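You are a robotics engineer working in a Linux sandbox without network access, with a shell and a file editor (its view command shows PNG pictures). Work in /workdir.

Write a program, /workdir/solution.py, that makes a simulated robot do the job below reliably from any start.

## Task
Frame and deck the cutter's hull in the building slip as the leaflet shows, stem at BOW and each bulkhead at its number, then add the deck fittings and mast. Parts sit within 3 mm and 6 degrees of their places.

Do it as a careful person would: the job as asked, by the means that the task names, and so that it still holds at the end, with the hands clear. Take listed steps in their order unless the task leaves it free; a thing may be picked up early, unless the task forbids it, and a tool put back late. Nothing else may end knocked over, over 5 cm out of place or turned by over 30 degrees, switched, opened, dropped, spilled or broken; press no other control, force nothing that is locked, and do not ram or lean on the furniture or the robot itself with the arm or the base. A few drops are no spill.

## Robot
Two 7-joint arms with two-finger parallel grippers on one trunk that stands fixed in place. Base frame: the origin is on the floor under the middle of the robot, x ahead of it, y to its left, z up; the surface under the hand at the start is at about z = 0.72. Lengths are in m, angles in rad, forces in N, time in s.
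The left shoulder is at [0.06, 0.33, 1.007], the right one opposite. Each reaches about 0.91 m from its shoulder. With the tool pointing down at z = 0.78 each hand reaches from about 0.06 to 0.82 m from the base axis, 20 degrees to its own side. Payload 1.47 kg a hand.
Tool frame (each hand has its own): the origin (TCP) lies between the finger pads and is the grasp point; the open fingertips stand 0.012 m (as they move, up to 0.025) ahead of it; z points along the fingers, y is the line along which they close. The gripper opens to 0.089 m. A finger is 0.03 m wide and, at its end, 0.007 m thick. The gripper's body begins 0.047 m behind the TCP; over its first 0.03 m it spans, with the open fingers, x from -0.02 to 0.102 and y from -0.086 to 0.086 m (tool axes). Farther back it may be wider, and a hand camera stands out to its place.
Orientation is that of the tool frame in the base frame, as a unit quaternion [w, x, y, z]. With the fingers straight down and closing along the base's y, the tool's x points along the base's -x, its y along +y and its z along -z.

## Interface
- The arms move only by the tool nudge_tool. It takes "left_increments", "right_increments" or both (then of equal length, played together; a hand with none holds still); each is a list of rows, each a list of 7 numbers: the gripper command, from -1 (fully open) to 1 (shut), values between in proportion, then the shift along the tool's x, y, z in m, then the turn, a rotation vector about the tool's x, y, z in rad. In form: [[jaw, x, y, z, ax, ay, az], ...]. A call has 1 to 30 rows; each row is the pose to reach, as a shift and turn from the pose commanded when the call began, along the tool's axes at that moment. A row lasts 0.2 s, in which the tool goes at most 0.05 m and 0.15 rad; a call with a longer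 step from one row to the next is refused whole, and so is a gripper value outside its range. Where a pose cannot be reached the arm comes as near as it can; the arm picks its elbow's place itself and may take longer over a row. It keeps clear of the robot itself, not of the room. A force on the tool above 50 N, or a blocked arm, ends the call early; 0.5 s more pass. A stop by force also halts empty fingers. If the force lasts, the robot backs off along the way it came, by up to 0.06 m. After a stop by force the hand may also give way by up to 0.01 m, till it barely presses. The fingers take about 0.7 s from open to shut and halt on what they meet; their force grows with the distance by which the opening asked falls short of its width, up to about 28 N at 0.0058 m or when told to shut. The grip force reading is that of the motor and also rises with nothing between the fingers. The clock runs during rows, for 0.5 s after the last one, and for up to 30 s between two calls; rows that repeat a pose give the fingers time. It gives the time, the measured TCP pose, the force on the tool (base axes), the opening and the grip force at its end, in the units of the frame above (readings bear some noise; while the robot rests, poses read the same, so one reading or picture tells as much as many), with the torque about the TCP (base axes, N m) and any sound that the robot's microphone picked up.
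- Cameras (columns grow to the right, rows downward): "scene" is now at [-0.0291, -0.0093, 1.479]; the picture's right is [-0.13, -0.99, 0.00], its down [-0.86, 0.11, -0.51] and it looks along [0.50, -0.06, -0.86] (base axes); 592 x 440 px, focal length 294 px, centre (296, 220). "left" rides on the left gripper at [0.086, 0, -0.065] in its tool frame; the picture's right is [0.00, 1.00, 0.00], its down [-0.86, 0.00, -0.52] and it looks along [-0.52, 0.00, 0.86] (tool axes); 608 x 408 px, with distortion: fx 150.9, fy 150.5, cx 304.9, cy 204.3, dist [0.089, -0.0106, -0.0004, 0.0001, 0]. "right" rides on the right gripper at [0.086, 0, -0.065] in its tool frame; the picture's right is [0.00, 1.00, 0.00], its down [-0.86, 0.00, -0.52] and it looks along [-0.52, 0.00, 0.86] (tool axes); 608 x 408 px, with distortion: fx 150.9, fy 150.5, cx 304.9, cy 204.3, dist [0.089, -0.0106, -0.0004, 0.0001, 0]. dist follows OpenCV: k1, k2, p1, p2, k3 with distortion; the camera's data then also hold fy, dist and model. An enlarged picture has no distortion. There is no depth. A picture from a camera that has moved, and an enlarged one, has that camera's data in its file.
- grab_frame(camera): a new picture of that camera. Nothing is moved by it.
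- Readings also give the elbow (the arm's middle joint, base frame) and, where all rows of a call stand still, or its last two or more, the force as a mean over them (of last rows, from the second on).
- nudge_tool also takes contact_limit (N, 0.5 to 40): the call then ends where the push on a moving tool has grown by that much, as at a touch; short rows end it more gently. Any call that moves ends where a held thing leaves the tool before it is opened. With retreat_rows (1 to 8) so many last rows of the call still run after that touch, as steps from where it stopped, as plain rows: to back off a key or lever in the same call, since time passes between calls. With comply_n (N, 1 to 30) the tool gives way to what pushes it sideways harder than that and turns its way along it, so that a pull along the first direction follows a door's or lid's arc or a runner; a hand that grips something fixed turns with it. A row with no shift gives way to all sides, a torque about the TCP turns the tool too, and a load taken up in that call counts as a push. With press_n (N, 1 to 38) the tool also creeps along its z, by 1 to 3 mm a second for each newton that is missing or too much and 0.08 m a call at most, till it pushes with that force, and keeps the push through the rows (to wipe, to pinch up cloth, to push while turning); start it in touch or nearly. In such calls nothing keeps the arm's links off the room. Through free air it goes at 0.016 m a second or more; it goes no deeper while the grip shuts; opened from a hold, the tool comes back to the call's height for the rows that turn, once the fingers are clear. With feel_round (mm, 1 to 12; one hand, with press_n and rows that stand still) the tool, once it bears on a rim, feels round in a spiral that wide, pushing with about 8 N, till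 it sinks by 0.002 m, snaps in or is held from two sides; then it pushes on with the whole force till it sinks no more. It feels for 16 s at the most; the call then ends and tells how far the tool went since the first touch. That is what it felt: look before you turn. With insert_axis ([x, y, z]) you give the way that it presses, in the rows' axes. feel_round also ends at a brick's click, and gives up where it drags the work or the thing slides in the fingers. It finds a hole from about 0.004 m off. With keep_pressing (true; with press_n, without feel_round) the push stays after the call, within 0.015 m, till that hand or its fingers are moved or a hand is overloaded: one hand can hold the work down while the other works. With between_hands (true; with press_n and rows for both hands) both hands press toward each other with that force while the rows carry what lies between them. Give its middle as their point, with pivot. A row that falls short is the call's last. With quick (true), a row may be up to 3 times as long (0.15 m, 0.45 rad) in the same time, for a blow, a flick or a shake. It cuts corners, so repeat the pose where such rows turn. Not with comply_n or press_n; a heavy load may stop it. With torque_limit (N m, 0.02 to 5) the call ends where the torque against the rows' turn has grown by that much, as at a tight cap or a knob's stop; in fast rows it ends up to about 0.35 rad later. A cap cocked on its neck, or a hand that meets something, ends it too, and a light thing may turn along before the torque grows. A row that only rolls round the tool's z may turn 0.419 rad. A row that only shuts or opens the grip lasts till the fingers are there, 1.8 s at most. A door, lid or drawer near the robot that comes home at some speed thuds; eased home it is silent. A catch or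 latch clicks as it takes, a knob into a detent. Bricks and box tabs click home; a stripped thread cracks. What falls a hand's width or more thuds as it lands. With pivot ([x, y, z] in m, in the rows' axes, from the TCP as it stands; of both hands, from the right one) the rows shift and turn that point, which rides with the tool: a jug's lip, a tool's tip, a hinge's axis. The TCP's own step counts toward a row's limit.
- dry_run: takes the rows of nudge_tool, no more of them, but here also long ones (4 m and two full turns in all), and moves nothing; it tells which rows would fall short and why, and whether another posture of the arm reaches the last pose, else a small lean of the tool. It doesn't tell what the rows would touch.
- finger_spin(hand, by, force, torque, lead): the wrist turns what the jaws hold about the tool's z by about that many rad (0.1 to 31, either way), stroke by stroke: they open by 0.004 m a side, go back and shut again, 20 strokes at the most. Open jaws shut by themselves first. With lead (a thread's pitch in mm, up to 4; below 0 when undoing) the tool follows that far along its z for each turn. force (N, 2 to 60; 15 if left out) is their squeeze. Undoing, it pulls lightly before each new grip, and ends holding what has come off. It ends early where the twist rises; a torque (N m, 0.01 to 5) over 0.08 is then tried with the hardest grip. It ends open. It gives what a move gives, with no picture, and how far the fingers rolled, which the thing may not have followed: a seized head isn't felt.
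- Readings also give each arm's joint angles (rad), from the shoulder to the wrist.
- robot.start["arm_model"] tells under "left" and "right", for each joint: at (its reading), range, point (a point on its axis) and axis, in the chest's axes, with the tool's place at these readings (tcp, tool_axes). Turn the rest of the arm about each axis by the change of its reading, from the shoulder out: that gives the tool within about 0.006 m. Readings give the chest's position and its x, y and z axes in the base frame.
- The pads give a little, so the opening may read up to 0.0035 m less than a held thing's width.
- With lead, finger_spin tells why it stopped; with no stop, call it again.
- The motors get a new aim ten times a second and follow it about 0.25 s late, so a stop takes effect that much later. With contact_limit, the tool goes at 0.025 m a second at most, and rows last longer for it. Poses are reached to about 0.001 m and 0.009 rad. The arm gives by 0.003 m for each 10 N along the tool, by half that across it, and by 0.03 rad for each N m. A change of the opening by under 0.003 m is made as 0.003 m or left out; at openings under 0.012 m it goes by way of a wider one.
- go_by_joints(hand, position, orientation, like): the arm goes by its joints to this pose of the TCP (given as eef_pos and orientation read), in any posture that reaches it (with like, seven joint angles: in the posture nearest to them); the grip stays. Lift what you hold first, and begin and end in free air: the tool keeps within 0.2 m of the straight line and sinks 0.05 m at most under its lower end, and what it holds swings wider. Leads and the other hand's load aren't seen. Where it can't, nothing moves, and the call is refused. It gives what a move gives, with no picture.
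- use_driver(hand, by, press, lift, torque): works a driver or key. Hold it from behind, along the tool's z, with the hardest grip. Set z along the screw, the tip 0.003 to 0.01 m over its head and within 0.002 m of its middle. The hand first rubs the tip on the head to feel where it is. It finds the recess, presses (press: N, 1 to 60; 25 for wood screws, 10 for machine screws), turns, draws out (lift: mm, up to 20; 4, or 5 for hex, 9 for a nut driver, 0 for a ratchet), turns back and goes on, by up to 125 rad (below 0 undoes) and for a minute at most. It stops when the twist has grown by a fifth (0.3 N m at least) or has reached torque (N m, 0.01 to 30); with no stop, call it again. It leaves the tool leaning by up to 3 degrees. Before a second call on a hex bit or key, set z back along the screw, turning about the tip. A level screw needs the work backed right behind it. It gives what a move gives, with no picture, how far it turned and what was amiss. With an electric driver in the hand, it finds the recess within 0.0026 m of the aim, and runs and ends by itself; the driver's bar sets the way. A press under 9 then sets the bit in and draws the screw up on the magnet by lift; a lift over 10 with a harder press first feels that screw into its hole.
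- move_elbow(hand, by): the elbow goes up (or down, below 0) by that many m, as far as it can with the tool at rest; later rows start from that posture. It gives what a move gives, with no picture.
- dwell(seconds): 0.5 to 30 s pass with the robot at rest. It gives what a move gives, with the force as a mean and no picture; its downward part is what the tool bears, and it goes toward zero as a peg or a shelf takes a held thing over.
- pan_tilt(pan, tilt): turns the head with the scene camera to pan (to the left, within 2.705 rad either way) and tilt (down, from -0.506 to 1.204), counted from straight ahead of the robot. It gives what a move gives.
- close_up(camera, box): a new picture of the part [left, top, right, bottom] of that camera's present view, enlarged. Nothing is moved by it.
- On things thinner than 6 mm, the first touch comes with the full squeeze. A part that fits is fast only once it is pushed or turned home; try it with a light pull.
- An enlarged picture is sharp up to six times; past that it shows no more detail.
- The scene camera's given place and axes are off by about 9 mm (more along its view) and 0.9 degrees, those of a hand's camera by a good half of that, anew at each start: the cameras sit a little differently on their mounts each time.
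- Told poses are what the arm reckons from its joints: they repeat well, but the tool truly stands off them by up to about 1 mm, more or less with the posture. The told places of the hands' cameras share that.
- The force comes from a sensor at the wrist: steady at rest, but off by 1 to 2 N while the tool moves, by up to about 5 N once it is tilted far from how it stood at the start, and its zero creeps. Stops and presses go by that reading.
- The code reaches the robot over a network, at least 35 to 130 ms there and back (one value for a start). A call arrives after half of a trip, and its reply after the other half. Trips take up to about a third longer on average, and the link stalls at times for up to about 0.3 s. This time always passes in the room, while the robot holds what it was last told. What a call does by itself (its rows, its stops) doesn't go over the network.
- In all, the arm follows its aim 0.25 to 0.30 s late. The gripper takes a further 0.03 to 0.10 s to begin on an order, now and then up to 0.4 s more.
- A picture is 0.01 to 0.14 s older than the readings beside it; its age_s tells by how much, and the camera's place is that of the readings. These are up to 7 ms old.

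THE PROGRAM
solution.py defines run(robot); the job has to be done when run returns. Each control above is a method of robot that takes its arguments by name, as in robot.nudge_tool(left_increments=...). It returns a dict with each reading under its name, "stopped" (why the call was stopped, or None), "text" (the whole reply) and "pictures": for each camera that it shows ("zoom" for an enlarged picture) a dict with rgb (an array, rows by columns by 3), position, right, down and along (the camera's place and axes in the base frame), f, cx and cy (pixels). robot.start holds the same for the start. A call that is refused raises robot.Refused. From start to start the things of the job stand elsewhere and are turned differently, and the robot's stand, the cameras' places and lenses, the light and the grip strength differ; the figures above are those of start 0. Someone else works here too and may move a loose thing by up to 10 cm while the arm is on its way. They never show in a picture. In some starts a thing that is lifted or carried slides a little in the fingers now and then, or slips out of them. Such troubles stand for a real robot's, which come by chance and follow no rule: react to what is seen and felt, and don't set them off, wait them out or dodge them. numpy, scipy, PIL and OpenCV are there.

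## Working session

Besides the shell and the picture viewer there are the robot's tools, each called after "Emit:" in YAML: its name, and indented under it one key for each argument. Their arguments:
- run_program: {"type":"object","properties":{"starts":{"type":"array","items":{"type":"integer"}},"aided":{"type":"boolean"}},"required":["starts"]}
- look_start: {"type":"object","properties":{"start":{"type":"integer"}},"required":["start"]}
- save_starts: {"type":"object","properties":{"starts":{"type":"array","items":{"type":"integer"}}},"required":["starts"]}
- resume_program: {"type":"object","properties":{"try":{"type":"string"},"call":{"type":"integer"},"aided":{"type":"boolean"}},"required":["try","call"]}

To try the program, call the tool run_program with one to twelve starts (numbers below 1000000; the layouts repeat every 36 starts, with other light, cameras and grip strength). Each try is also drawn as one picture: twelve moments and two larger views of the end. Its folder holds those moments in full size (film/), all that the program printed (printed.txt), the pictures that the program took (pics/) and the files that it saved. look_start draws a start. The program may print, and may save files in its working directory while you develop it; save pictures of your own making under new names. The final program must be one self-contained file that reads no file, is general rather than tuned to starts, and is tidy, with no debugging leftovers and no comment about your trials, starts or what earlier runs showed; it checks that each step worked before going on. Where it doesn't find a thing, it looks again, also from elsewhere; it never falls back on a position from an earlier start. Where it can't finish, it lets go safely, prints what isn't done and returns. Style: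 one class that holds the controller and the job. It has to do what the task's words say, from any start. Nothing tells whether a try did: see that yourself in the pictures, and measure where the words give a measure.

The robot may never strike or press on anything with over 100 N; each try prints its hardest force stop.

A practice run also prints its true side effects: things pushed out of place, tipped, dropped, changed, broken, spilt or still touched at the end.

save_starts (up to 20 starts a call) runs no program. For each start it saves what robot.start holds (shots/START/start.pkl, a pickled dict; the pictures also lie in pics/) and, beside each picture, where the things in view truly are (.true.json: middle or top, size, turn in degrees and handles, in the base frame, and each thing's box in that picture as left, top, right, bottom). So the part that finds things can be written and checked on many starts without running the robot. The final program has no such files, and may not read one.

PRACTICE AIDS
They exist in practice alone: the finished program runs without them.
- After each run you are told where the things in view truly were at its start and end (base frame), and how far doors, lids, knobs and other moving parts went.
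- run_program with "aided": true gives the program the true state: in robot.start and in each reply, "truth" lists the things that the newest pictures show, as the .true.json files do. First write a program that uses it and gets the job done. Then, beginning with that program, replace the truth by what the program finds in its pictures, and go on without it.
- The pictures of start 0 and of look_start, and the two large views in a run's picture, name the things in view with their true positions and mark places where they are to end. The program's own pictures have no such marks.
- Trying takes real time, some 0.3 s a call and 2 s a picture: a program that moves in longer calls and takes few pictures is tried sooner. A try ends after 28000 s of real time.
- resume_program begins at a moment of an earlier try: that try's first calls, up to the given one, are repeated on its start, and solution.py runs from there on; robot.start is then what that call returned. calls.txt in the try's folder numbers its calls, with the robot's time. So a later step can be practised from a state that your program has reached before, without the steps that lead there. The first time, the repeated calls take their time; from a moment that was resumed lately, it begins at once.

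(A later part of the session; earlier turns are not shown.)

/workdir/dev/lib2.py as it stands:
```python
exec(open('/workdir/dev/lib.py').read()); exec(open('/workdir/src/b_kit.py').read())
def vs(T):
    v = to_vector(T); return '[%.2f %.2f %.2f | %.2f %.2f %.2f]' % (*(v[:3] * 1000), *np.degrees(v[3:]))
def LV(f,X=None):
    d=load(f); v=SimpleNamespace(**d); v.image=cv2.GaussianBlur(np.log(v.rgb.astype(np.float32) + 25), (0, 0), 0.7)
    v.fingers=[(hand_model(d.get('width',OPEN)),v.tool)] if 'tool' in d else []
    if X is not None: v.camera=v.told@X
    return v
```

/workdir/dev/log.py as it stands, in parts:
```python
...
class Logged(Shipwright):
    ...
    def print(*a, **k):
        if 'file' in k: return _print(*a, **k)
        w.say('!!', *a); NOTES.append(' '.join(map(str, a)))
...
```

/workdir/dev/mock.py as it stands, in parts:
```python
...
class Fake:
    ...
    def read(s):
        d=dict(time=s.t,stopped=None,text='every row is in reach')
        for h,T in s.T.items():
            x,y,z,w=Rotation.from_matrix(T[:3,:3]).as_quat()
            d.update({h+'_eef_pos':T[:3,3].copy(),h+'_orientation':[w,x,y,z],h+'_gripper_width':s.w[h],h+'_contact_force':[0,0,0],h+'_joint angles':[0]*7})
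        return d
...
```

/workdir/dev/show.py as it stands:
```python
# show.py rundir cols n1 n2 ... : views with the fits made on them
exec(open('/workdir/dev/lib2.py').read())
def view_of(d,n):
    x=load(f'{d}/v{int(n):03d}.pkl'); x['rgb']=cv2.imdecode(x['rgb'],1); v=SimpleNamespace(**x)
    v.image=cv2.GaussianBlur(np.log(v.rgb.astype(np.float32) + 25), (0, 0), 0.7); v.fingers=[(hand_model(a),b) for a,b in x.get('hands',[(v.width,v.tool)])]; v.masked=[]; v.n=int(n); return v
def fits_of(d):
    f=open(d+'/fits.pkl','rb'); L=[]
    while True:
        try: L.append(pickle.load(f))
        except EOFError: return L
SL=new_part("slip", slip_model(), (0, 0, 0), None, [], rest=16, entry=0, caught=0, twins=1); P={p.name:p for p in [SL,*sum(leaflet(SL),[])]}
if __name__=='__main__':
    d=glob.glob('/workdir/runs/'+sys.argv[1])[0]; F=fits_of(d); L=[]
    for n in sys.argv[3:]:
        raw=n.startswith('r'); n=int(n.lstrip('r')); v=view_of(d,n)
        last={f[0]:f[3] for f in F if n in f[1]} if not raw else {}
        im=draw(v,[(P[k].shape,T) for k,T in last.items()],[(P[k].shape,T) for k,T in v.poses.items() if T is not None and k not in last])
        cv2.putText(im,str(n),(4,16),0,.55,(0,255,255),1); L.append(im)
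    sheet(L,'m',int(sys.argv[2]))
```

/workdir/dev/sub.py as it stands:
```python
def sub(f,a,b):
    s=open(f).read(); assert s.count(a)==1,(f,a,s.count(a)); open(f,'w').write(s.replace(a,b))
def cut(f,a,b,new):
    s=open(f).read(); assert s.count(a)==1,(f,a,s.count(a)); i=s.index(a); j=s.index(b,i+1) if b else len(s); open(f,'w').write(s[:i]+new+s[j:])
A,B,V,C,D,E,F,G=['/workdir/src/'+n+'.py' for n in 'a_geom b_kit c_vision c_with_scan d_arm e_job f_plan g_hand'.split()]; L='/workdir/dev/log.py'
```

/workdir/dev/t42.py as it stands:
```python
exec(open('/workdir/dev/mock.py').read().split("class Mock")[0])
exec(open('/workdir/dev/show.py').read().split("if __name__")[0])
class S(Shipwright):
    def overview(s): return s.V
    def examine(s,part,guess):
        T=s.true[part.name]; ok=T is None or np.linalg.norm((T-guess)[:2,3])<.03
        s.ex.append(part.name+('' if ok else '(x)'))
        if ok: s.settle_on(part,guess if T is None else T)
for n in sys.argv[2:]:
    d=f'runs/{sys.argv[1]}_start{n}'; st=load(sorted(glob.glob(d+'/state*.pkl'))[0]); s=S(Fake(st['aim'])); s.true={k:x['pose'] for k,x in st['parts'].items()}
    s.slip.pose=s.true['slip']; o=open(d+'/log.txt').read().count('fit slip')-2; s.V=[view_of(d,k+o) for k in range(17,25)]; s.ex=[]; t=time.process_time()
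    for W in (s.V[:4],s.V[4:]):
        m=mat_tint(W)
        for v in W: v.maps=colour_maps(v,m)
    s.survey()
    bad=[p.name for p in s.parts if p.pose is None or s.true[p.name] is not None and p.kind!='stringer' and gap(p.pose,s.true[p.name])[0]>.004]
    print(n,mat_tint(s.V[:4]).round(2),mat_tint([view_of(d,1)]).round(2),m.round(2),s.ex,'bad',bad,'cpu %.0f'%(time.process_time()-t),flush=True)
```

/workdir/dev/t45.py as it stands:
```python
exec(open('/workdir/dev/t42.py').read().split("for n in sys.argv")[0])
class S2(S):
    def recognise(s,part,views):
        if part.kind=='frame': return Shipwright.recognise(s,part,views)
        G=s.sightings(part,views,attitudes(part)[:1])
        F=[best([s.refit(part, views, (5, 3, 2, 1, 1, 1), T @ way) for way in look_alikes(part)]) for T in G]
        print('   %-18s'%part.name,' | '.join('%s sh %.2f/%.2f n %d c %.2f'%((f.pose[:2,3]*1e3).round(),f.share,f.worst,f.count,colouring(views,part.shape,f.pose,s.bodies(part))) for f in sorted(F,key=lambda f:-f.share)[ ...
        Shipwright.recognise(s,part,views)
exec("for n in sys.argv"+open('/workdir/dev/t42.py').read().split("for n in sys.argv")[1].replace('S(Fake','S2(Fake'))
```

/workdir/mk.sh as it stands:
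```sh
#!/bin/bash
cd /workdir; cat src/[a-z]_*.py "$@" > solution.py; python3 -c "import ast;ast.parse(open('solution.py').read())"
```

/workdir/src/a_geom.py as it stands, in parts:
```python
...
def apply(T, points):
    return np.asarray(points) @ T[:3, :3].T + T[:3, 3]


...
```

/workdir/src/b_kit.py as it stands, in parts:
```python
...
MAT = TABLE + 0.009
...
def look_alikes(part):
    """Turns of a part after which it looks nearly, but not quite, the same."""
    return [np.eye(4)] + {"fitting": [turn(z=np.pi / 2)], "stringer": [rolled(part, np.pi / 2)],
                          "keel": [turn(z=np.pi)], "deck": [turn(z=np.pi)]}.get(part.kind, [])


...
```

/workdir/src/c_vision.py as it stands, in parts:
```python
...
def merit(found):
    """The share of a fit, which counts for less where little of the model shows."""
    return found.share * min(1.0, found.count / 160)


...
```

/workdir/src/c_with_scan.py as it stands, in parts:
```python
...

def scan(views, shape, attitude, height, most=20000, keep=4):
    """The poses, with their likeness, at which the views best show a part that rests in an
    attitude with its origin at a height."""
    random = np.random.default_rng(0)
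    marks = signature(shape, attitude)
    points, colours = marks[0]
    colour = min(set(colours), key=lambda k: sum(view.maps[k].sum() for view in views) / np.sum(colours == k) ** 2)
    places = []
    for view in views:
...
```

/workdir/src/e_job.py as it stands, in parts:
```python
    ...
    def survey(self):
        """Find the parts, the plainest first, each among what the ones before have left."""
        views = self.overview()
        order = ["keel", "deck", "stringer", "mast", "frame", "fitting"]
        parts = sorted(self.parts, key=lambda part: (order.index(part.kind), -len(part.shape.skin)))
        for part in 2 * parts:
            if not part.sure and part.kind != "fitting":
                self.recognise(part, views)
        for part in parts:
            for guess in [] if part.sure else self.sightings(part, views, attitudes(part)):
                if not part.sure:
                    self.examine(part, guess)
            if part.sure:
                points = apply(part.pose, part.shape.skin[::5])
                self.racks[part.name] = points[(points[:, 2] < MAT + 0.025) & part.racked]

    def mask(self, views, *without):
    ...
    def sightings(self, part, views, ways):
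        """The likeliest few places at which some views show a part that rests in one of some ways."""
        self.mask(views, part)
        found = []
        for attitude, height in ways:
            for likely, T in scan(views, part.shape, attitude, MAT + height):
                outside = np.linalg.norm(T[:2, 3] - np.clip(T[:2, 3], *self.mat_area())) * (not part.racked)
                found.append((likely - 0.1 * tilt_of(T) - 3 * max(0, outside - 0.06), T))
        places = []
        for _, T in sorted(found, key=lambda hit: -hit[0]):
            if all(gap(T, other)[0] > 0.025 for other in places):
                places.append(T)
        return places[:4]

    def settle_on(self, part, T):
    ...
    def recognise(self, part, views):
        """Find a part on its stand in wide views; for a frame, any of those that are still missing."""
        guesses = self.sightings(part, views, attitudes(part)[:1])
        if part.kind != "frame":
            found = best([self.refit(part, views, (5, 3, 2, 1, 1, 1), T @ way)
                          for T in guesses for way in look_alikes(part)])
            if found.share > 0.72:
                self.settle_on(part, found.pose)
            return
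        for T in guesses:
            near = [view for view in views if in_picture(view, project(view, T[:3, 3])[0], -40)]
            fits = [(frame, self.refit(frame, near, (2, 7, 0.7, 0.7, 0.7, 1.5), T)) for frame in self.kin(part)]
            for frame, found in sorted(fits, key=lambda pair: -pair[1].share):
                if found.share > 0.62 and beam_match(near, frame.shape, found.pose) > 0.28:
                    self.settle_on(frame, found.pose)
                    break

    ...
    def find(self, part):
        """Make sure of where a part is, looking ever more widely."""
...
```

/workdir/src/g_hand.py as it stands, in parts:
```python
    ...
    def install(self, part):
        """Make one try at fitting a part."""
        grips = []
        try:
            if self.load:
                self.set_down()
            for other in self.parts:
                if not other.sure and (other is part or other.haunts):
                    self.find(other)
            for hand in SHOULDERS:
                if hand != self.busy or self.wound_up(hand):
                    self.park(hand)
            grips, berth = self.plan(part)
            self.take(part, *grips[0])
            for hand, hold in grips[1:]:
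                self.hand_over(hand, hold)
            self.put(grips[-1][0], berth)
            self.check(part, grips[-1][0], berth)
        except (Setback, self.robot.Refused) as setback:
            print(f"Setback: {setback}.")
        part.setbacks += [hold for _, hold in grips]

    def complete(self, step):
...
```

```bash
cd /workdir && cat > /tmp/p.py <<'E'
exec(open('/workdir/dev/sub.py').read())
sub(E,'''                          for T in guesses for way in look_alikes(part)])
            if found.share > 0.72:''','''                          for T in guesses for way in look_alikes(part)], merit)
            if merit(found) > 0.72:''')
E
python3 /tmp/p.py && ./mk.sh && ls runs | grep 023 | tr '\n' ' ' && export OMP_NUM_THREADS=1 && (python3 dev/t42.py 023 15 9 0 3 5 8 > /tmp/a.txt 2>&1 & python3 dev/t42.py 023 12 23 26 29 32 35 > /tmp/b.txt 2>&1; wait; cat /tmp/a.txt /tmp/b.txt)
```

```text
023_start0 023_start12 023_start15 023_start18 023_start23 023_start26 023_start29 023_start3 023_start32 023_start35 023_start5 023_start9 15 [-0.13  0.01  4.41] [-0.13  0.02  4.53] [-0.14  0.02  4.5 ] ['mast(x)', 'mast', 'grating', 'companion', 'windlass', 'skylight'] bad [] cpu 43
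9 [-0.11 -0.01  4.34] [-0.09  0.02  4.37] [-0.12  0.03  4.42] ['grating', 'companion', 'windlass', 'skylight'] bad ['mast'] cpu 39
0 [-0.13  0.03  4.54] [-0.03  0.05  4.38] [-0.06  0.05  4.46] ['grating', 'companion', 'windlass', 'skylight'] bad [] cpu 35
3 [-0.13  0.02  4.45] [-0.11  0.02  4.41] [-0.12  0.02  4.52] ['grating', 'companion', 'windlass', 'skylight'] bad [] cpu 37
5 [-0.14  0.04  4.43] [-0.11  0.01  4.42] [-0.13  0.01  4.48] ['grating', 'companion', 'windlass', 'skylight'] bad [] cpu 47
Traceback (most recent call last):
  File "/workdir/dev/t42.py", line 10, in <module>
    d=f'runs/{sys.argv[1]}_start{n}'; st=load(sorted(glob.glob(d+'/state*.pkl'))[0]); s=S(Fake(st['aim'])); s.true={k:x['pose'] for k,x in st['parts'].items()}
                                              ~~~~~~~~~~~~~~~~~~~~~~~~~~~~~~~~~~^^^
IndexError: list index out of range
12 [-0.09  0.03  4.43] [-0.09  0.03  4.43] [-0.11  0.03  4.48] ['grating', 'companion', 'windlass', 'skylight'] bad [] cpu 42
23 [-0.1   0.03  4.51] [-0.06  0.    4.42] [-0.06  0.01  4.46] ['grating', 'companion', 'windlass', 'skylight'] bad [] cpu 40
26 [-0.12  0.02  4.46] [-0.08  0.06  4.3 ] [-0.1   0.07  4.47] ['grating', 'companion', 'windlass', 'skylight'] bad [] cpu 38
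29 [-0.06  0.02  4.49] [-0.07  0.03  4.45] [-0.08  0.03  4.49] ['grating', 'companion', 'windlass', 'skylight'] bad [] cpu 40
32 [-0.14  0.06  4.45] [-0.06  0.02  4.25] [-0.08  0.02  4.34] ['grating', 'companion', 'windlass', 'skylight'] bad [] cpu 47
35 [-0.05  0.02  4.53] [-0.06  0.01  4.3 ] [-0.09  0.01  4.4 ] ['grating', 'companion', 'windlass', 'skylight'] bad [] cpu 50
```

```bash
cd /workdir && export OMP_NUM_THREADS=1 && (python3 dev/t45.py 023 9 > /tmp/a.txt 2>&1 & python3 dev/t45.py 023 15 > /tmp/b.txt 2>&1; wait; cat /tmp/a.txt /tmp/b.txt | cut -c1-220); grep -E "found mast|found grat" runs/023_start9/log.txt runs/023_start15/log.txt; cat dev/show.py
```

```text
   keel               [549. -42.] sh 0.88/0.49 n 1250 c 0.87 | [549. -69.] sh 0.52/0.25 n 1184 c 0.65 | [320. 152.] sh 0.50/0.39 n 1183 c 0.10
   fore deck          [ 463. -412.] sh 0.88/0.68 n 758 c 0.83 | [ 305. -289.] sh 0.32/0.27 n 886 c 0.53 | [ 301. -239.] sh 0.30/0.20 n 883 c 0.48
   aft deck           [ 307. -253.] sh 0.85/0.31 n 701 c 0.76 | [ 304. -216.] sh 0.38/0.35 n 739 c 0.43 | [ 309. -301.] sh 0.36/0.35 n 630 c 0.47
   port stringer      [320.  18.] sh 0.86/0.25 n 583 c 0.53 | [358.  18.] sh 0.82/0.41 n 515 c 0.54
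   starboard stringer [358.  18.] sh 0.82/0.41 n 515 c 0.54 | [364. 133.] sh 0.59/0.36 n 390 c 0.17
   mast               [ 250. -450.] sh 0.47/0.43 n 122 c 0.60 | [ 282. -442.] sh 0.40/0.37 n 59 c 0.36
   mast               [ 536. -300.] sh 0.76/0.79 n 226 c 0.60 | [ 276. -421.] sh 0.70/0.78 n 75 c 0.47 | [ 254. -452.] sh 0.45/0.39 n 105 c 0.69
9 [-0.11 -0.01  4.34] [-0.09  0.02  4.37] [-0.12  0.03  4.42] ['grating', 'companion', 'windlass', 'skylight'] bad ['mast'] cpu 62
   keel               [ 749. -141.] sh 0.75/0.40 n 1297 c 0.84 | [ 749. -194.] sh 0.52/0.46 n 1292 c 0.67 | [ 751. -167.] sh 0.52/0.37 n 1157 c 0.66
   fore deck          [ 663. -512.] sh 0.87/0.57 n 749 c 0.83 | [ 507. -393.] sh 0.37/0.25 n 995 c 0.53 | [ 501. -339.] sh 0.29/0.19 n 944 c 0.48
   aft deck           [ 508. -353.] sh 0.80/0.28 n 726 c 0.76 | [ 536. -380.] sh 0.39/0.27 n 707 c 0.46 | [ 509. -403.] sh 0.35/0.27 n 661 c 0.45
   port stringer      [521. -82.] sh 0.83/0.24 n 589 c 0.55 | [559. -82.] sh 0.80/0.34 n 516 c 0.54 | [559. -59.] sh 0.62/0.18 n 511 c 0.53
   starboard stringer [559. -82.] sh 0.80/0.31 n 477 c 0.54 | [559. -40.] sh 0.60/0.38 n 480 c 0.51 | [ 559. -114.] sh 0.56/0.25 n 498 c 0.49
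   mast               [ 496. -565.] sh 0.87/0.89 n 79 c 0.38 | [ 476. -555.] sh 0.71/0.69 n 73 c 0.36 | [ 736. -397.] sh 0.60/0.70 n 242 c 0.60
   mast               [ 496. -564.] sh 0.83/0.88 n 80 c 0.34 | [ 471. -560.] sh 0.61/0.60 n 87 c 0.53 | [ 736. -397.] sh 0.60/0.70 n 242 c 0.60
15 [-0.13  0.01  4.41] [-0.13  0.02  4.53] [-0.14  0.02  4.5 ] ['mast(x)', 'mast', 'grating', 'companion', 'windlass', 'skylight'] bad [] cpu 65
runs/023_start9/log.txt: 101  153.8 found mast [535.69 -297.76 733.01 | 1.27 0.64 -69.39]
runs/023_start9/log.txt: 158  319.3 found grating [247.30 -443.99 734.55 | -0.03 -0.11 5.37]
runs/023_start15/log.txt: 102  148.3 found mast [492.19 -569.97 726.47 | -1.07 0.55 -42.20]
runs/023_start15/log.txt: 112  194.7 found grating [460.74 -588.07 730.87 | 13.33 3.34 -29.64]
# show.py rundir cols n1 n2 ... : views with the fits made on them
exec(open('/workdir/dev/lib2.py').read())
def view_of(d,n):
    x=load(f'{d}/v{int(n):03d}.pkl'); x['rgb']=cv2.imdecode(x['rgb'],1); v=SimpleNamespace(**x)
    v.image=cv2.GaussianBlur(np.log(v.rgb.astype(np.float32) + 25), (0, 0), 0.7); v.fingers=[(hand_model(a),b) for a,b in x.get('hands',[(v.width,v.tool)])]; v.masked=[]; v.n=int(n); return v
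def fits_of(d):
    f=open(d+'/fits.pkl','rb'); L=[]
    while True:
        try: L.append(pickle.load(f))
        except EOFError: return L
SL=new_part("slip", slip_model(), (0, 0, 0), None, [], rest=16, entry=0, caught=0, twins=1); P={p.name:p for p in [SL,*sum(leaflet(SL),[])]}
if __name__=='__main__':
    d=glob.glob('/workdir/runs/'+sys.argv[1])[0]; F=fits_of(d); L=[]
    for n in sys.argv[3:]:
        raw=n.startswith('r'); n=int(n.lstrip('r')); v=view_of(d,n)
        last={f[0]:f[3] for f in F if n in f[1]} if not raw else {}
        im=draw(v,[(P[k].shape,T) for k,T in last.items()],[(P[k].shape,T) for k,T in v.poses.items() if T is not None and k not in last])
        cv2.putText(im,str(n),(4,16),0,.55,(0,255,255),1); L.append(im)
    sheet(L,'m',int(sys.argv[2]))
```

```bash
cd /workdir && cat > /tmp/p.py <<'E'
exec(open('/workdir/dev/sub.py').read())
sub(C,"most=20000, keep=4):","most=20000, keep=6):")
sub(E,"        return places[:4]\n","        return places[:6 if part.kind == \"mast\" else 4]\n")
sub(E,'''            if part.sure:
                points = apply(part.pose, part.shape.skin[::5])
                self.racks[part.name] = points[(points[:, 2] < MAT + 0.025) & part.racked]
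''','''            with suppress(Setback):
                if not part.sure:
                    self.find(part)
                points = apply(part.pose, part.shape.skin[::5])
                self.racks[part.name] = points[(points[:, 2] < MAT + 0.025) & part.racked]
''')
E
python3 /tmp/p.py && ./mk.sh && export OMP_NUM_THREADS=1 && (python3 dev/t42.py 023 15 9 0 3 5  > /tmp/a.txt 2>&1 & python3 dev/t42.py 023 12 23 26 29 32 35 > /tmp/b.txt 2>&1; wait; cat /tmp/a.txt /tmp/b.txt | cut -d']' -f4-)
```

```text
 ['mast(x)', 'mast', 'grating', 'companion', 'windlass', 'skylight'] bad [] cpu 50
 ['grating', 'companion', 'windlass', 'skylight'] bad ['mast'] cpu 54
 ['grating', 'companion', 'windlass', 'skylight'] bad [] cpu 60
 ['grating', 'companion', 'windlass', 'skylight'] bad [] cpu 52
 ['grating', 'companion', 'windlass', 'skylight'] bad [] cpu 63
 ['grating', 'companion', 'windlass', 'skylight'] bad [] cpu 51
 ['grating', 'companion', 'windlass', 'skylight'] bad [] cpu 53
 ['grating', 'companion', 'windlass', 'skylight'] bad [] cpu 61
 ['grating', 'companion', 'windlass', 'skylight'] bad [] cpu 73
 ['grating', 'companion', 'windlass', 'skylight'] bad [] cpu 67
 ['grating', 'companion', 'windlass', 'skylight'] bad [] cpu 61
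```

```bash
cd /workdir && cat > /tmp/p.py <<'E'
exec(open('/workdir/dev/sub.py').read())
sub(G,'''            print(f"Setback: {setback}.")
''','''            print(f"Setback: {setback}.")
            self.busy = None
''')
E
python3 /tmp/p.py && ./mk.sh dev/log.py && cp -r src /tmp/src_024 && df -h /workdir | tail -1 && du -sh runs
```

```text
/dev/vda        252G  3.2G   78G   4% /
1.7G	runs
```

Emit:
run_program:
  starts: [0,3,5,8,9,12,15,23,26,29,32,35]
  aided: true

```text
start 0: the program ran to its end; ended at 1969 s after 1173 calls; force stops 0; side effects: none; picture: runs/024_start0/film.png
truly, at the start (base frame, m): false keel middle [0.548, -0.105, 0.77], turned -90.0 degrees; bulkhead middle [0.388, 0.245, 0.756], turned 0.0 degrees; bulkhead middle [0.524, 0.245, 0.756], turned 0.0 degrees; bulkhead middle [0.286, 0.245, 0.756], turned 0.0 degrees; bulkhead middle [0.456, 0.245, 0.756], turned 0.0 degrees; bulkhead middle [0.558, 0.245, 0.756], turned 0.0 degrees; bulkhead middle [0.354, 0.245, 0.756], turned 0.0 degrees; bulkhead middle [0.49, 0.245, 0.756], turned 0.0 degrees; bulkhead middle [0.32, 0.245, 0.756], turned 0.0 degrees; bulkhead middle [0.422, 0.245, 0.756], turned 0.0 degrees; transom middle [0.515, 0.143, 0.756], turned -90.0 degrees; deck stringer middle [0.358, -0.032, 0.742], turned -90.0 degrees; deck stringer middle [0.32, -0.032, 0.742], turned -90.0 degrees; aft deck middle [0.307, -0.303, 0.743], turned -90.0 degrees; fore deck middle [0.462, -0.462, 0.743], turned 0.0 degrees; skylight middle [0.227, 0.038, 0.736], turned 18.0 degrees
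truly, at the end (base frame, m): false keel middle [0.45, -0.105, 0.786], turned -90.0 degrees; bulkhead middle [0.45, -0.253, 0.788], turned -90.0 degrees; bulkhead middle [0.45, -0.215, 0.788], turned -90.0 degrees; bulkhead middle [0.45, -0.177, 0.788], turned -90.0 degrees; bulkhead middle [0.45, -0.139, 0.788], turned -90.0 degrees; bulkhead middle [0.45, -0.101, 0.788], turned -90.0 degrees; bulkhead middle [0.45, -0.063, 0.788], turned -90.0 degrees; bulkhead middle [0.45, -0.025, 0.788], turned -90.0 degrees; bulkhead middle [0.45, 0.013, 0.788], turned -90.0 degrees; bulkhead middle [0.45, 0.051, 0.788], turned -90.0 degrees; transom middle [0.45, 0.077, 0.788], turned -91.0 degrees; deck stringer middle [0.43, -0.1, 0.81], turned -90.0 degrees; deck stringer middle [0.47, -0.1, 0.81], turned -90.0 degrees; aft deck middle [0.45, 0.009, 0.817], turned -90.0 degrees; fore deck middle [0.45, -0.175, 0.817], turned -90.0 degrees; skylight middle [0.45, 0.028, 0.826], turned 90.0 degrees
Setback: the bulkhead 1 slipped from the fingers. Setback: the fingers did not get to the grating. The hull is framed, decked and fitted out.
done 20 calls 1173 time 1969.4 cpu 314

start 3: the program ran to its end; ended at 1743 s after 1052 calls; force stops 0; side effects: none; picture: runs/024_start3/film.png
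truly, at the start (base frame, m): false keel middle [0.648, -0.055, 0.77], turned -90.0 degrees; bulkhead middle [0.488, 0.295, 0.756], turned 0.0 degrees; bulkhead middle [0.624, 0.295, 0.756], turned 0.0 degrees; bulkhead middle [0.386, 0.295, 0.756], turned 0.0 degrees; bulkhead middle [0.556, 0.295, 0.756], turned 0.0 degrees; bulkhead middle [0.658, 0.295, 0.756], turned 0.0 degrees; bulkhead middle [0.454, 0.295, 0.756], turned 0.0 degrees; bulkhead middle [0.59, 0.295, 0.756], turned 0.0 degrees; bulkhead middle [0.42, 0.295, 0.756], turned 0.0 degrees; bulkhead middle [0.522, 0.295, 0.756], turned 0.0 degrees; transom middle [0.615, 0.193, 0.756], turned -90.0 degrees; deck stringer middle [0.458, 0.018, 0.742], turned -90.0 degrees; deck stringer middle [0.42, 0.018, 0.742], turned -90.0 degrees; aft deck middle [0.407, -0.253, 0.743], turned -90.0 degrees; fore deck middle [0.562, -0.412, 0.743], turned 0.0 degrees; skylight middle [0.381, -0.122, 0.74], turned -14.0 degrees
truly, at the end (base frame, m): false keel middle [0.55, -0.055, 0.786], turned -90.0 degrees; bulkhead middle [0.55, -0.202, 0.788], turned -90.0 degrees; bulkhead middle [0.55, -0.164, 0.788], turned -90.0 degrees; bulkhead middle [0.55, -0.126, 0.788], turned -90.0 degrees; bulkhead middle [0.55, -0.088, 0.788], turned -90.0 degrees; bulkhead middle [0.55, -0.05, 0.788], turned -90.0 degrees; bulkhead middle [0.55, -0.012, 0.788], turned -90.0 degrees; bulkhead middle [0.55, 0.025, 0.788], turned -90.0 degrees; bulkhead middle [0.55, 0.063, 0.788], turned -90.0 degrees; bulkhead middle [0.55, 0.101, 0.788], turned -90.0 degrees; transom middle [0.55, 0.127, 0.788], turned -90.0 degrees; deck stringer middle [0.53, -0.05, 0.81], turned -90.0 degrees; deck stringer middle [0.57, -0.05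, 0.81], turned -90.0 degrees; aft deck middle [0.55, 0.059, 0.817], turned -90.0 degrees; fore deck middle [0.55, -0.124, 0.817], turned -90.0 degrees; skylight middle [0.549, 0.078, 0.826], turned 90.0 degrees
The hull is framed, decked and fitted out.
done 20 calls 1052 time 1742.5 cpu 258

start 5: the program ran to its end; ended at 2500 s after 1490 calls; force stops 0; side effects: none; picture: runs/024_start5/film.png
truly, at the start (base frame, m): false keel middle [0.548, -0.255, 0.77], turned -90.0 degrees; bulkhead middle [0.388, 0.095, 0.756], turned 0.0 degrees; bulkhead middle [0.524, 0.095, 0.756], turned 0.0 degrees; bulkhead middle [0.286, 0.095, 0.756], turned 0.0 degrees; bulkhead middle [0.456, 0.095, 0.756], turned 0.0 degrees; bulkhead middle [0.558, 0.095, 0.756], turned 0.0 degrees; bulkhead middle [0.354, 0.095, 0.756], turned 0.0 degrees; bulkhead middle [0.49, 0.095, 0.756], turned 0.0 degrees; bulkhead middle [0.32, 0.095, 0.756], turned 0.0 degrees; bulkhead middle [0.422, 0.095, 0.756], turned 0.0 degrees; transom middle [0.515, -0.007, 0.756], turned -90.0 degrees; deck stringer middle [0.358, -0.182, 0.742], turned -90.0 degrees; deck stringer middle [0.32, -0.182, 0.742], turned -90.0 degrees; aft deck middle [0.307, -0.453, 0.743], turned -90.0 degrees; fore deck middle [0.462, -0.612, 0.743], turned 0.0 degrees; skylight middle [0.229, -0.12, 0.736], turned -102.0 degrees
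truly, at the end (base frame, m): false keel middle [0.45, -0.255, 0.786], turned -90.0 degrees; bulkhead middle [0.45, -0.402, 0.788], turned -90.0 degrees; bulkhead middle [0.45, -0.364, 0.788], turned -90.0 degrees; bulkhead middle [0.45, -0.326, 0.788], turned -90.0 degrees; bulkhead middle [0.45, -0.288, 0.788], turned -90.0 degrees; bulkhead middle [0.45, -0.25, 0.788], turned -90.0 degrees; bulkhead middle [0.45, -0.212, 0.788], turned -90.0 degrees; bulkhead middle [0.45, -0.174, 0.788], turned -90.0 degrees; bulkhead middle [0.45, -0.136, 0.788], turned -90.0 degrees; bulkhead middle [0.45, -0.098, 0.788], turned -90.0 degrees; transom middle [0.45, -0.072, 0.788], turned -90.0 degrees; deck stringer middle [0.43, -0.25, 0.81], turned -90.0 degrees; deck stringer middle [0.47, -0.249, 0.81], turned -90.0 degrees; aft deck middle [0.45, -0.14, 0.817], turned -90.0 degrees; fore deck middle [0.451, -0.325, 0.817], turned -90.0 degrees; skylight middle [0.229, -0.12, 0.736], turned -101.0 degrees
Setback: the grating is not where it was. Setback: the skylight was not found. Setback: the left hand cannot get where it should. Setback: the skylight was not found. Setback: the skylight was not found. Setback: the left hand cannot get where it should. Setback: the left hand cannot get where it should. Setback: the left hand cannot get where it should. Setback: the left hand cannot get where it should. Stopped: a part could not be fitted. Not fitted: ['skylight', 'mast']
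done 18 calls 1490 time 2500.2 cpu 428

start 8: the program ran to its end; ended at 1816 s after 1052 calls; force stops 0; side effects: none; picture: runs/024_start8/film.png
truly, at the start (base frame, m): false keel middle [0.598, -0.155, 0.77], turned -90.0 degrees; bulkhead middle [0.438, 0.195, 0.756], turned 0.0 degrees; bulkhead middle [0.574, 0.195, 0.756], turned 0.0 degrees; bulkhead middle [0.336, 0.195, 0.756], turned 0.0 degrees; bulkhead middle [0.506, 0.195, 0.756], turned 0.0 degrees; bulkhead middle [0.608, 0.195, 0.756], turned 0.0 degrees; bulkhead middle [0.404, 0.195, 0.756], turned 0.0 degrees; bulkhead middle [0.54, 0.195, 0.756], turned 0.0 degrees; bulkhead middle [0.37, 0.195, 0.756], turned 0.0 degrees; bulkhead middle [0.472, 0.195, 0.756], turned 0.0 degrees; transom middle [0.565, 0.093, 0.756], turned -90.0 degrees; deck stringer middle [0.408, -0.082, 0.742], turned -90.0 degrees; deck stringer middle [0.37, -0.082, 0.742], turned -90.0 degrees; aft deck middle [0.357, -0.353, 0.743], turned -90.0 degrees; fore deck middle [0.512, -0.512, 0.743], turned 0.0 degrees; skylight middle [0.278, 0.132, 0.736], turned -22.0 degrees
truly, at the end (base frame, m): false keel middle [0.5, -0.155, 0.786], turned -90.0 degrees; bulkhead middle [0.5, -0.301, 0.788], turned -90.0 degrees; bulkhead middle [0.5, -0.263, 0.788], turned -90.0 degrees; bulkhead middle [0.5, -0.225, 0.788], turned -90.0 degrees; bulkhead middle [0.5, -0.187, 0.788], turned -90.0 degrees; bulkhead middle [0.5, -0.149, 0.788], turned -90.0 degrees; bulkhead middle [0.5, -0.111, 0.788], turned -90.0 degrees; bulkhead middle [0.5, -0.073, 0.788], turned -90.0 degrees; bulkhead middle [0.5, -0.036, 0.788], turned -90.0 degrees; bulkhead middle [0.5, 0.003, 0.788], turned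 -90.0 degrees; transom middle [0.5, 0.029, 0.788], turned -90.0 degrees; deck stringer middle [0.48, -0.149, 0.81], turned -90.0 degrees; deck stringer middle [0.52, -0.149, 0.81], turned -90.0 degrees; aft deck middle [0.5, -0.04, 0.817], turned -90.0 degrees; fore deck middle [0.5, -0.223, 0.817], turned -90.0 degrees; skylight middle [0.5, -0.021, 0.826], turned 90.0 degrees
The hull is framed, decked and fitted out.
done 20 calls 1052 time 1816.2 cpu 254

start 9: the program ran to its end; ended at 2094 s after 1177 calls; force stops 0; side effects: none; picture: runs/024_start9/film.png
truly, at the start (base frame, m): false keel middle [0.548, -0.055, 0.77], turned -90.0 degrees; bulkhead middle [0.388, 0.295, 0.756], turned 0.0 degrees; bulkhead middle [0.524, 0.295, 0.756], turned 0.0 degrees; bulkhead middle [0.286, 0.295, 0.756], turned 0.0 degrees; bulkhead middle [0.456, 0.295, 0.756], turned 0.0 degrees; bulkhead middle [0.558, 0.295, 0.756], turned 0.0 degrees; bulkhead middle [0.354, 0.295, 0.756], turned 0.0 degrees; bulkhead middle [0.49, 0.295, 0.756], turned 0.0 degrees; bulkhead middle [0.32, 0.295, 0.756], turned 0.0 degrees; bulkhead middle [0.422, 0.295, 0.756], turned 0.0 degrees; transom middle [0.515, 0.193, 0.756], turned -90.0 degrees; deck stringer middle [0.358, 0.018, 0.742], turned -90.0 degrees; deck stringer middle [0.32, 0.018, 0.742], turned -90.0 degrees; aft deck middle [0.307, -0.253, 0.743], turned -90.0 degrees; fore deck middle [0.462, -0.412, 0.743], turned 0.0 degrees; skylight middle [0.266, 0.024, 0.74], turned 98.0 degrees
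truly, at the end (base frame, m): false keel middle [0.45, -0.055, 0.786], turned -90.0 degrees; bulkhead middle [0.45, -0.202, 0.788], turned -90.0 degrees; bulkhead middle [0.45, -0.164, 0.788], turned -90.0 degrees; bulkhead middle [0.45, -0.126, 0.788], turned -90.0 degrees; bulkhead middle [0.45, -0.088, 0.788], turned -90.0 degrees; bulkhead middle [0.45, -0.049, 0.788], turned -90.0 degrees; bulkhead middle [0.45, -0.012, 0.788], turned -90.0 degrees; bulkhead middle [0.45, 0.026, 0.788], turned -90.0 degrees; bulkhead middle [0.45, 0.065, 0.788], turned -90.0 degrees; bulkhead middle [0.45, 0.102, 0.788], turned -90.0 degrees; transom middle [0.45, 0.128, 0.788], turned -90.0 degrees; deck stringer middle [0.43, -0.05, 0.81], turned -90.0 degrees; deck stringer middle [0.47, -0.05, 0.81], turned -90.0 degrees; aft deck middle [0.45, 0.06, 0.817], turned -90.0 degrees; fore deck middle [0.45, -0.124, 0.817], turned -90.0 degrees; skylight middle [0.45, 0.078, 0.826], turned 90.0 degrees
Setback: the fingers did not close on the aft deck. Setback: the fingers did not close on the aft deck. Setback: the mast slipped from the fingers. Setback: there is no way to take the mast. Setback: there is no way to take the mast. Setback: there is no way to take the mast. Setback: there is no way to take the mast. Setback: there is no way to take the mast. Setback: there is no way to take the mast. Setback: there is no way to take the mast. Stopped: a part could not be fitted. Not fitted: ['mast']
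done 19 calls 1177 time 2093.9 cpu 334

start 12: the program ran to its end; ended at 1846 s after 1112 calls; force stops 0; side effects: none; picture: runs/024_start12/film.png
truly, at the start (base frame, m): false keel middle [0.598, -0.105, 0.77], turned -90.0 degrees; bulkhead middle [0.438, 0.245, 0.756], turned 0.0 degrees; bulkhead middle [0.574, 0.245, 0.756], turned 0.0 degrees; bulkhead middle [0.336, 0.245, 0.756], turned 0.0 degrees; bulkhead middle [0.506, 0.245, 0.756], turned 0.0 degrees; bulkhead middle [0.608, 0.245, 0.756], turned 0.0 degrees; bulkhead middle [0.404, 0.245, 0.756], turned 0.0 degrees; bulkhead middle [0.54, 0.245, 0.756], turned 0.0 degrees; bulkhead middle [0.37, 0.245, 0.756], turned 0.0 degrees; bulkhead middle [0.472, 0.245, 0.756], turned 0.0 degrees; transom middle [0.565, 0.143, 0.756], turned -90.0 degrees; deck stringer middle [0.408, -0.032, 0.742], turned -90.0 degrees; deck stringer middle [0.37, -0.032, 0.742], turned -90.0 degrees; aft deck middle [0.357, -0.303, 0.743], turned -90.0 degrees; fore deck middle [0.512, -0.462, 0.743], turned 0.0 degrees; skylight middle [0.293, -0.059, 0.74], turned 105.0 degrees
truly, at the end (base frame, m): false keel middle [0.5, -0.105, 0.786], turned -90.0 degrees; bulkhead middle [0.5, -0.252, 0.788], turned -90.0 degrees; bulkhead middle [0.5, -0.214, 0.788], turned -90.0 degrees; bulkhead middle [0.5, -0.176, 0.788], turned -90.0 degrees; bulkhead middle [0.5, -0.138, 0.788], turned -90.0 degrees; bulkhead middle [0.5, -0.1, 0.788], turned -90.0 degrees; bulkhead middle [0.5, -0.062, 0.788], turned -90.0 degrees; bulkhead middle [0.5, -0.024, 0.788], turned -90.0 degrees; bulkhead middle [0.5, 0.014, 0.788], turned -90.0 degrees; bulkhead middle [0.5, 0.052, 0.788], turned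 -90.0 degrees; transom middle [0.5, 0.078, 0.788], turned -90.0 degrees; deck stringer middle [0.48, -0.1, 0.81], turned -90.0 degrees; deck stringer middle [0.52, -0.1, 0.81], turned -90.0 degrees; aft deck middle [0.5, 0.009, 0.817], turned -90.0 degrees; fore deck middle [0.5, -0.174, 0.817], turned -90.0 degrees; skylight middle [0.5, 0.027, 0.826], turned 90.0 degrees
Setback: the keel slipped from the fingers. The hull is framed, decked and fitted out.
done 20 calls 1112 time 1845.7 cpu 288

start 15: the program ran to its end; ended at 2025 s after 1197 calls; force stops 0; side effects: none; picture: runs/024_start15/film.png
truly, at the start (base frame, m): false keel middle [0.748, -0.155, 0.77], turned -90.0 degrees; bulkhead middle [0.588, 0.195, 0.756], turned 0.0 degrees; bulkhead middle [0.724, 0.195, 0.756], turned 0.0 degrees; bulkhead middle [0.486, 0.195, 0.756], turned 0.0 degrees; bulkhead middle [0.656, 0.195, 0.756], turned 0.0 degrees; bulkhead middle [0.758, 0.195, 0.756], turned 0.0 degrees; bulkhead middle [0.554, 0.195, 0.756], turned 0.0 degrees; bulkhead middle [0.69, 0.195, 0.756], turned 0.0 degrees; bulkhead middle [0.52, 0.195, 0.756], turned 0.0 degrees; bulkhead middle [0.622, 0.195, 0.756], turned 0.0 degrees; transom middle [0.715, 0.093, 0.756], turned -90.0 degrees; deck stringer middle [0.558, -0.082, 0.742], turned -90.0 degrees; deck stringer middle [0.52, -0.082, 0.742], turned -90.0 degrees; aft deck middle [0.507, -0.353, 0.743], turned -90.0 degrees; fore deck middle [0.662, -0.512, 0.743], turned 0.0 degrees; skylight middle [0.467, 0.091, 0.74], turned -105.0 degrees
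truly, at the end (base frame, m): false keel middle [0.65, -0.155, 0.786], turned -90.0 degrees; bulkhead middle [0.65, -0.302, 0.788], turned -90.0 degrees; bulkhead middle [0.65, -0.264, 0.788], turned -90.0 degrees; bulkhead middle [0.65, -0.226, 0.788], turned -90.0 degrees; bulkhead middle [0.65, -0.188, 0.788], turned -90.0 degrees; bulkhead middle [0.65, -0.15, 0.788], turned -90.0 degrees; bulkhead middle [0.65, -0.112, 0.788], turned -90.0 degrees; bulkhead middle [0.65, -0.074, 0.788], turned -90.0 degrees; bulkhead middle [0.65, -0.036, 0.788], turned -90.0 degrees; bulkhead middle [0.65, 0.002, 0.788], turned -90.0 degrees; transom middle [0.65, 0.028, 0.788], turned -90.0 degrees; deck stringer middle [0.63, -0.149, 0.81], turned -90.0 degrees; deck stringer middle [0.67, -0.149, 0.81], turned -90.0 degrees; aft deck middle [0.65, -0.041, 0.817], turned -90.0 degrees; fore deck middle [0.651, -0.224, 0.817], turned -90.0 degrees; skylight middle [0.65, -0.022, 0.826], turned -90.0 degrees
Setback: the bulkhead 1 slipped from the fingers. The hull is framed, decked and fitted out.
done 20 calls 1197 time 2024.5 cpu 274

start 23: the program ran to its end; ended at 1730 s after 1028 calls; force stops 0; side effects: none; picture: runs/024_start23/film.png
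truly, at the start (base frame, m): false keel middle [0.698, -0.105, 0.77], turned -90.0 degrees; bulkhead middle [0.538, 0.245, 0.756], turned 0.0 degrees; bulkhead middle [0.674, 0.245, 0.756], turned 0.0 degrees; bulkhead middle [0.436, 0.245, 0.756], turned 0.0 degrees; bulkhead middle [0.606, 0.245, 0.756], turned 0.0 degrees; bulkhead middle [0.708, 0.245, 0.756], turned 0.0 degrees; bulkhead middle [0.504, 0.245, 0.756], turned 0.0 degrees; bulkhead middle [0.64, 0.245, 0.756], turned 0.0 degrees; bulkhead middle [0.47, 0.245, 0.756], turned 0.0 degrees; bulkhead middle [0.572, 0.245, 0.756], turned 0.0 degrees; transom middle [0.665, 0.143, 0.756], turned -90.0 degrees; deck stringer middle [0.508, -0.032, 0.742], turned -90.0 degrees; deck stringer middle [0.47, -0.032, 0.742], turned -90.0 degrees; aft deck middle [0.457, -0.303, 0.743], turned -90.0 degrees; fore deck middle [0.612, -0.462, 0.743], turned 0.0 degrees; skylight middle [0.415, -0.089, 0.74], turned -70.0 degrees
truly, at the end (base frame, m): false keel middle [0.6, -0.105, 0.786], turned -90.0 degrees; bulkhead middle [0.6, -0.252, 0.788], turned -90.0 degrees; bulkhead middle [0.6, -0.214, 0.788], turned -90.0 degrees; bulkhead middle [0.6, -0.176, 0.788], turned -90.0 degrees; bulkhead middle [0.6, -0.138, 0.788], turned -90.0 degrees; bulkhead middle [0.6, -0.1, 0.788], turned -90.0 degrees; bulkhead middle [0.6, -0.062, 0.788], turned -90.0 degrees; bulkhead middle [0.6, -0.024, 0.788], turned -90.0 degrees; bulkhead middle [0.6, 0.014, 0.788], turned -90.0 degrees; bulkhead middle [0.6, 0.052, 0.788], turned -90.0 degrees; transom middle [0.6, 0.078, 0.788], turned -90.0 degrees; deck stringer middle [0.62, -0.099, 0.81], turned -90.0 degrees; deck stringer middle [0.58, -0.1, 0.81],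 turned -90.0 degrees; aft deck middle [0.6, 0.009, 0.817], turned -90.0 degrees; fore deck middle [0.6, -0.175, 0.817], turned -90.0 degrees; skylight middle [0.6, 0.028, 0.826], turned -89.0 degrees
The hull is framed, decked and fitted out.
done 20 calls 1028 time 1730.0 cpu 252

start 26: the program ran to its end; ended at 1819 s after 1061 calls; force stops 0; side effects: none; picture: runs/024_start26/film.png
truly, at the start (base frame, m): false keel middle [0.598, -0.105, 0.77], turned -90.0 degrees; bulkhead middle [0.438, 0.245, 0.756], turned 0.0 degrees; bulkhead middle [0.574, 0.245, 0.756], turned 0.0 degrees; bulkhead middle [0.336, 0.245, 0.756], turned 0.0 degrees; bulkhead middle [0.506, 0.245, 0.756], turned 0.0 degrees; bulkhead middle [0.608, 0.245, 0.756], turned 0.0 degrees; bulkhead middle [0.404, 0.245, 0.756], turned 0.0 degrees; bulkhead middle [0.54, 0.245, 0.756], turned 0.0 degrees; bulkhead middle [0.37, 0.245, 0.756], turned 0.0 degrees; bulkhead middle [0.472, 0.245, 0.756], turned 0.0 degrees; transom middle [0.565, 0.143, 0.756], turned -90.0 degrees; deck stringer middle [0.408, -0.032, 0.742], turned -90.0 degrees; deck stringer middle [0.37, -0.032, 0.742], turned -90.0 degrees; aft deck middle [0.357, -0.303, 0.743], turned -90.0 degrees; fore deck middle [0.512, -0.462, 0.743], turned 0.0 degrees; skylight middle [0.307, 0.074, 0.74], turned 83.0 degrees
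truly, at the end (base frame, m): false keel middle [0.5, -0.105, 0.786], turned -90.0 degrees; bulkhead middle [0.5, -0.252, 0.788], turned -90.0 degrees; bulkhead middle [0.5, -0.214, 0.788], turned -90.0 degrees; bulkhead middle [0.5, -0.176, 0.788], turned -90.0 degrees; bulkhead middle [0.5, -0.138, 0.788], turned -90.0 degrees; bulkhead middle [0.5, -0.1, 0.788], turned -90.0 degrees; bulkhead middle [0.5, -0.062, 0.788], turned -90.0 degrees; bulkhead middle [0.5, -0.024, 0.788], turned -90.0 degrees; bulkhead middle [0.5, 0.014, 0.788], turned -90.0 degrees; bulkhead middle [0.5, 0.052, 0.788], turned -90.0 degrees; transom middle [0.5, 0.078, 0.788], turned -90.0 degrees; deck stringer middle [0.48, -0.099, 0.81], turned -90.0 degrees; deck stringer middle [0.52, -0.099, 0.81], turned -90.0 degrees; aft deck middle [0.5, 0.009, 0.817], turned -90.0 degrees; fore deck middle [0.501, -0.174, 0.817], turned -90.0 degrees; skylight middle [0.5, 0.027, 0.826], turned 90.0 degrees
The hull is framed, decked and fitted out.
done 20 calls 1061 time 1818.8 cpu 249

start 29: the program ran to its end; ended at 1876 s after 1138 calls; force stops 0; side effects: none; picture: runs/024_start29/film.png
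truly, at the start (base frame, m): false keel middle [0.598, -0.255, 0.77], turned -90.0 degrees; bulkhead middle [0.438, 0.095, 0.756], turned 0.0 degrees; bulkhead middle [0.574, 0.095, 0.756], turned 0.0 degrees; bulkhead middle [0.336, 0.095, 0.756], turned 0.0 degrees; bulkhead middle [0.506, 0.095, 0.756], turned 0.0 degrees; bulkhead middle [0.608, 0.095, 0.756], turned 0.0 degrees; bulkhead middle [0.404, 0.095, 0.756], turned 0.0 degrees; bulkhead middle [0.54, 0.095, 0.756], turned 0.0 degrees; bulkhead middle [0.37, 0.095, 0.756], turned 0.0 degrees; bulkhead middle [0.472, 0.095, 0.756], turned 0.0 degrees; transom middle [0.565, -0.007, 0.756], turned -90.0 degrees; deck stringer middle [0.408, -0.182, 0.742], turned -90.0 degrees; deck stringer middle [0.37, -0.182, 0.742], turned -90.0 degrees; aft deck middle [0.357, -0.453, 0.743], turned -90.0 degrees; fore deck middle [0.512, -0.612, 0.743], turned 0.0 degrees; skylight middle [0.333, -0.066, 0.74], turned 21.0 degrees
truly, at the end (base frame, m): false keel middle [0.5, -0.255, 0.786], turned -90.0 degrees; bulkhead middle [0.5, -0.402, 0.788], turned -90.0 degrees; bulkhead middle [0.5, -0.364, 0.788], turned -90.0 degrees; bulkhead middle [0.5, -0.326, 0.788], turned -90.0 degrees; bulkhead middle [0.5, -0.288, 0.788], turned -90.0 degrees; bulkhead middle [0.5, -0.25, 0.788], turned -90.0 degrees; bulkhead middle [0.5, -0.212, 0.788], turned -90.0 degrees; bulkhead middle [0.499, -0.174, 0.788], turned -90.0 degrees; bulkhead middle [0.499, -0.136, 0.788], turned -90.0 degrees; bulkhead middle [0.499, -0.098, 0.788], turned -90.0 degrees; transom middle [0.499, -0.072, 0.788], turned -90.0 degrees; deck stringer middle [0.48, -0.25, 0.81], turned -90.0 degrees; deck stringer middle [0.52, -0.25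, 0.81], turned -90.0 degrees; aft deck middle [0.499, -0.14, 0.817], turned -89.0 degrees; fore deck middle [0.5, -0.324, 0.817], turned -90.0 degrees; skylight middle [0.499, -0.122, 0.826], turned 90.0 degrees
The hull is framed, decked and fitted out.
done 20 calls 1138 time 1876.3 cpu 260

start 32: the program ran to its end; ended at 1797 s after 1075 calls; force stops 0; side effects: none; picture: runs/024_start32/film.png
truly, at the start (base frame, m): false keel middle [0.598, -0.105, 0.77], turned -90.0 degrees; bulkhead middle [0.438, 0.245, 0.756], turned 0.0 degrees; bulkhead middle [0.574, 0.245, 0.756], turned 0.0 degrees; bulkhead middle [0.336, 0.245, 0.756], turned 0.0 degrees; bulkhead middle [0.506, 0.245, 0.756], turned 0.0 degrees; bulkhead middle [0.608, 0.245, 0.756], turned 0.0 degrees; bulkhead middle [0.404, 0.245, 0.756], turned 0.0 degrees; bulkhead middle [0.54, 0.245, 0.756], turned 0.0 degrees; bulkhead middle [0.37, 0.245, 0.756], turned 0.0 degrees; bulkhead middle [0.472, 0.245, 0.756], turned 0.0 degrees; transom middle [0.565, 0.143, 0.756], turned -90.0 degrees; deck stringer middle [0.408, -0.032, 0.742], turned -90.0 degrees; deck stringer middle [0.37, -0.032, 0.742], turned -90.0 degrees; aft deck middle [0.357, -0.303, 0.743], turned -90.0 degrees; fore deck middle [0.512, -0.462, 0.743], turned 0.0 degrees; skylight middle [0.298, 0.0, 0.74], turned -23.0 degrees
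truly, at the end (base frame, m): false keel middle [0.5, -0.105, 0.786], turned -90.0 degrees; bulkhead middle [0.5, -0.252, 0.788], turned -90.0 degrees; bulkhead middle [0.5, -0.214, 0.788], turned -90.0 degrees; bulkhead middle [0.5, -0.176, 0.788], turned -90.0 degrees; bulkhead middle [0.5, -0.138, 0.788], turned -90.0 degrees; bulkhead middle [0.5, -0.1, 0.788], turned -90.0 degrees; bulkhead middle [0.5, -0.062, 0.788], turned -90.0 degrees; bulkhead middle [0.5, -0.024, 0.788], turned -90.0 degrees; bulkhead middle [0.5, 0.014, 0.788], turned -90.0 degrees; bulkhead middle [0.5, 0.052, 0.788], turned -90.0 degrees; transom middle [0.5, 0.078, 0.788], turned -90.0 degrees; deck stringer middle [0.48, -0.099, 0.81], turned -90.0 degrees; deck stringer middle [0.52, -0.1, 0.81], turned -90.0 degrees; aft deck middle [0.501, 0.009, 0.817], turned -90.0 degrees; fore deck middle [0.5, -0.174, 0.817], turned -90.0 degrees; skylight middle [0.501, 0.028, 0.826], turned 90.0 degrees
The hull is framed, decked and fitted out.
done 20 calls 1075 time 1797.2 cpu 258

start 35: the program ran to its end; ended at 2881 s after 1668 calls; force stops 0; side effects: none; picture: runs/024_start35/film.png
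truly, at the start (base frame, m): false keel middle [0.548, -0.055, 0.77], turned -90.0 degrees; bulkhead middle [0.388, 0.295, 0.756], turned 0.0 degrees; bulkhead middle [0.524, 0.295, 0.756], turned 0.0 degrees; bulkhead middle [0.286, 0.295, 0.756], turned 0.0 degrees; bulkhead middle [0.456, 0.295, 0.756], turned 0.0 degrees; bulkhead middle [0.558, 0.295, 0.756], turned 0.0 degrees; bulkhead middle [0.354, 0.295, 0.756], turned 0.0 degrees; bulkhead middle [0.49, 0.295, 0.756], turned 0.0 degrees; bulkhead middle [0.32, 0.295, 0.756], turned 0.0 degrees; bulkhead middle [0.422, 0.295, 0.756], turned 0.0 degrees; transom middle [0.515, 0.193, 0.756], turned -90.0 degrees; deck stringer middle [0.358, 0.018, 0.742], turned -90.0 degrees; deck stringer middle [0.32, 0.018, 0.742], turned -90.0 degrees; aft deck middle [0.307, -0.253, 0.743], turned -90.0 degrees; fore deck middle [0.462, -0.412, 0.743], turned 0.0 degrees; skylight middle [0.229, 0.148, 0.735], turned -91.0 degrees
truly, at the end (base frame, m): false keel middle [0.45, -0.055, 0.786], turned -90.0 degrees; bulkhead middle [0.45, -0.202, 0.788], turned -90.0 degrees; bulkhead middle [0.45, -0.164, 0.788], turned -90.0 degrees; bulkhead middle [0.45, -0.126, 0.788], turned -90.0 degrees; bulkhead middle [0.45, -0.088, 0.788], turned -90.0 degrees; bulkhead middle [0.45, -0.051, 0.788], turned -90.0 degrees; bulkhead middle [0.45, -0.012, 0.788], turned -90.0 degrees; bulkhead middle [0.45, 0.026, 0.788], turned -90.0 degrees; bulkhead middle [0.45, 0.064, 0.788], turned -90.0 degrees; bulkhead middle [0.45, 0.101, 0.788], turned -90.0 degrees; transom middle [0.45, 0.127, 0.788], turned -90.0 degrees; deck stringer middle [0.47, -0.05, 0.81], turned -90.0 degrees; deck stringer middle [0.43, -0.05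, 0.81], turned -90.0 degrees; aft deck middle [0.45, 0.059, 0.817], turned -90.0 degrees; fore deck middle [0.45, -0.124, 0.817], turned -90.0 degrees; skylight middle [0.229, 0.148, 0.735], turned -91.0 degrees
Setback: the left hand cannot get where it should. Setback: the skylight was not found. Setback: the skylight was not found. Setback: the skylight was not found. Setback: the skylight was not found. Setback: the skylight was not found. Setback: there is no way to take the skylight. Setback: there is no way to take the skylight. Setback: there is no way to take the skylight. Stopped: a part could not be fitted. Not fitted: ['skylight', 'mast']
done 18 calls 1668 time 2881.0 cpu 633
```

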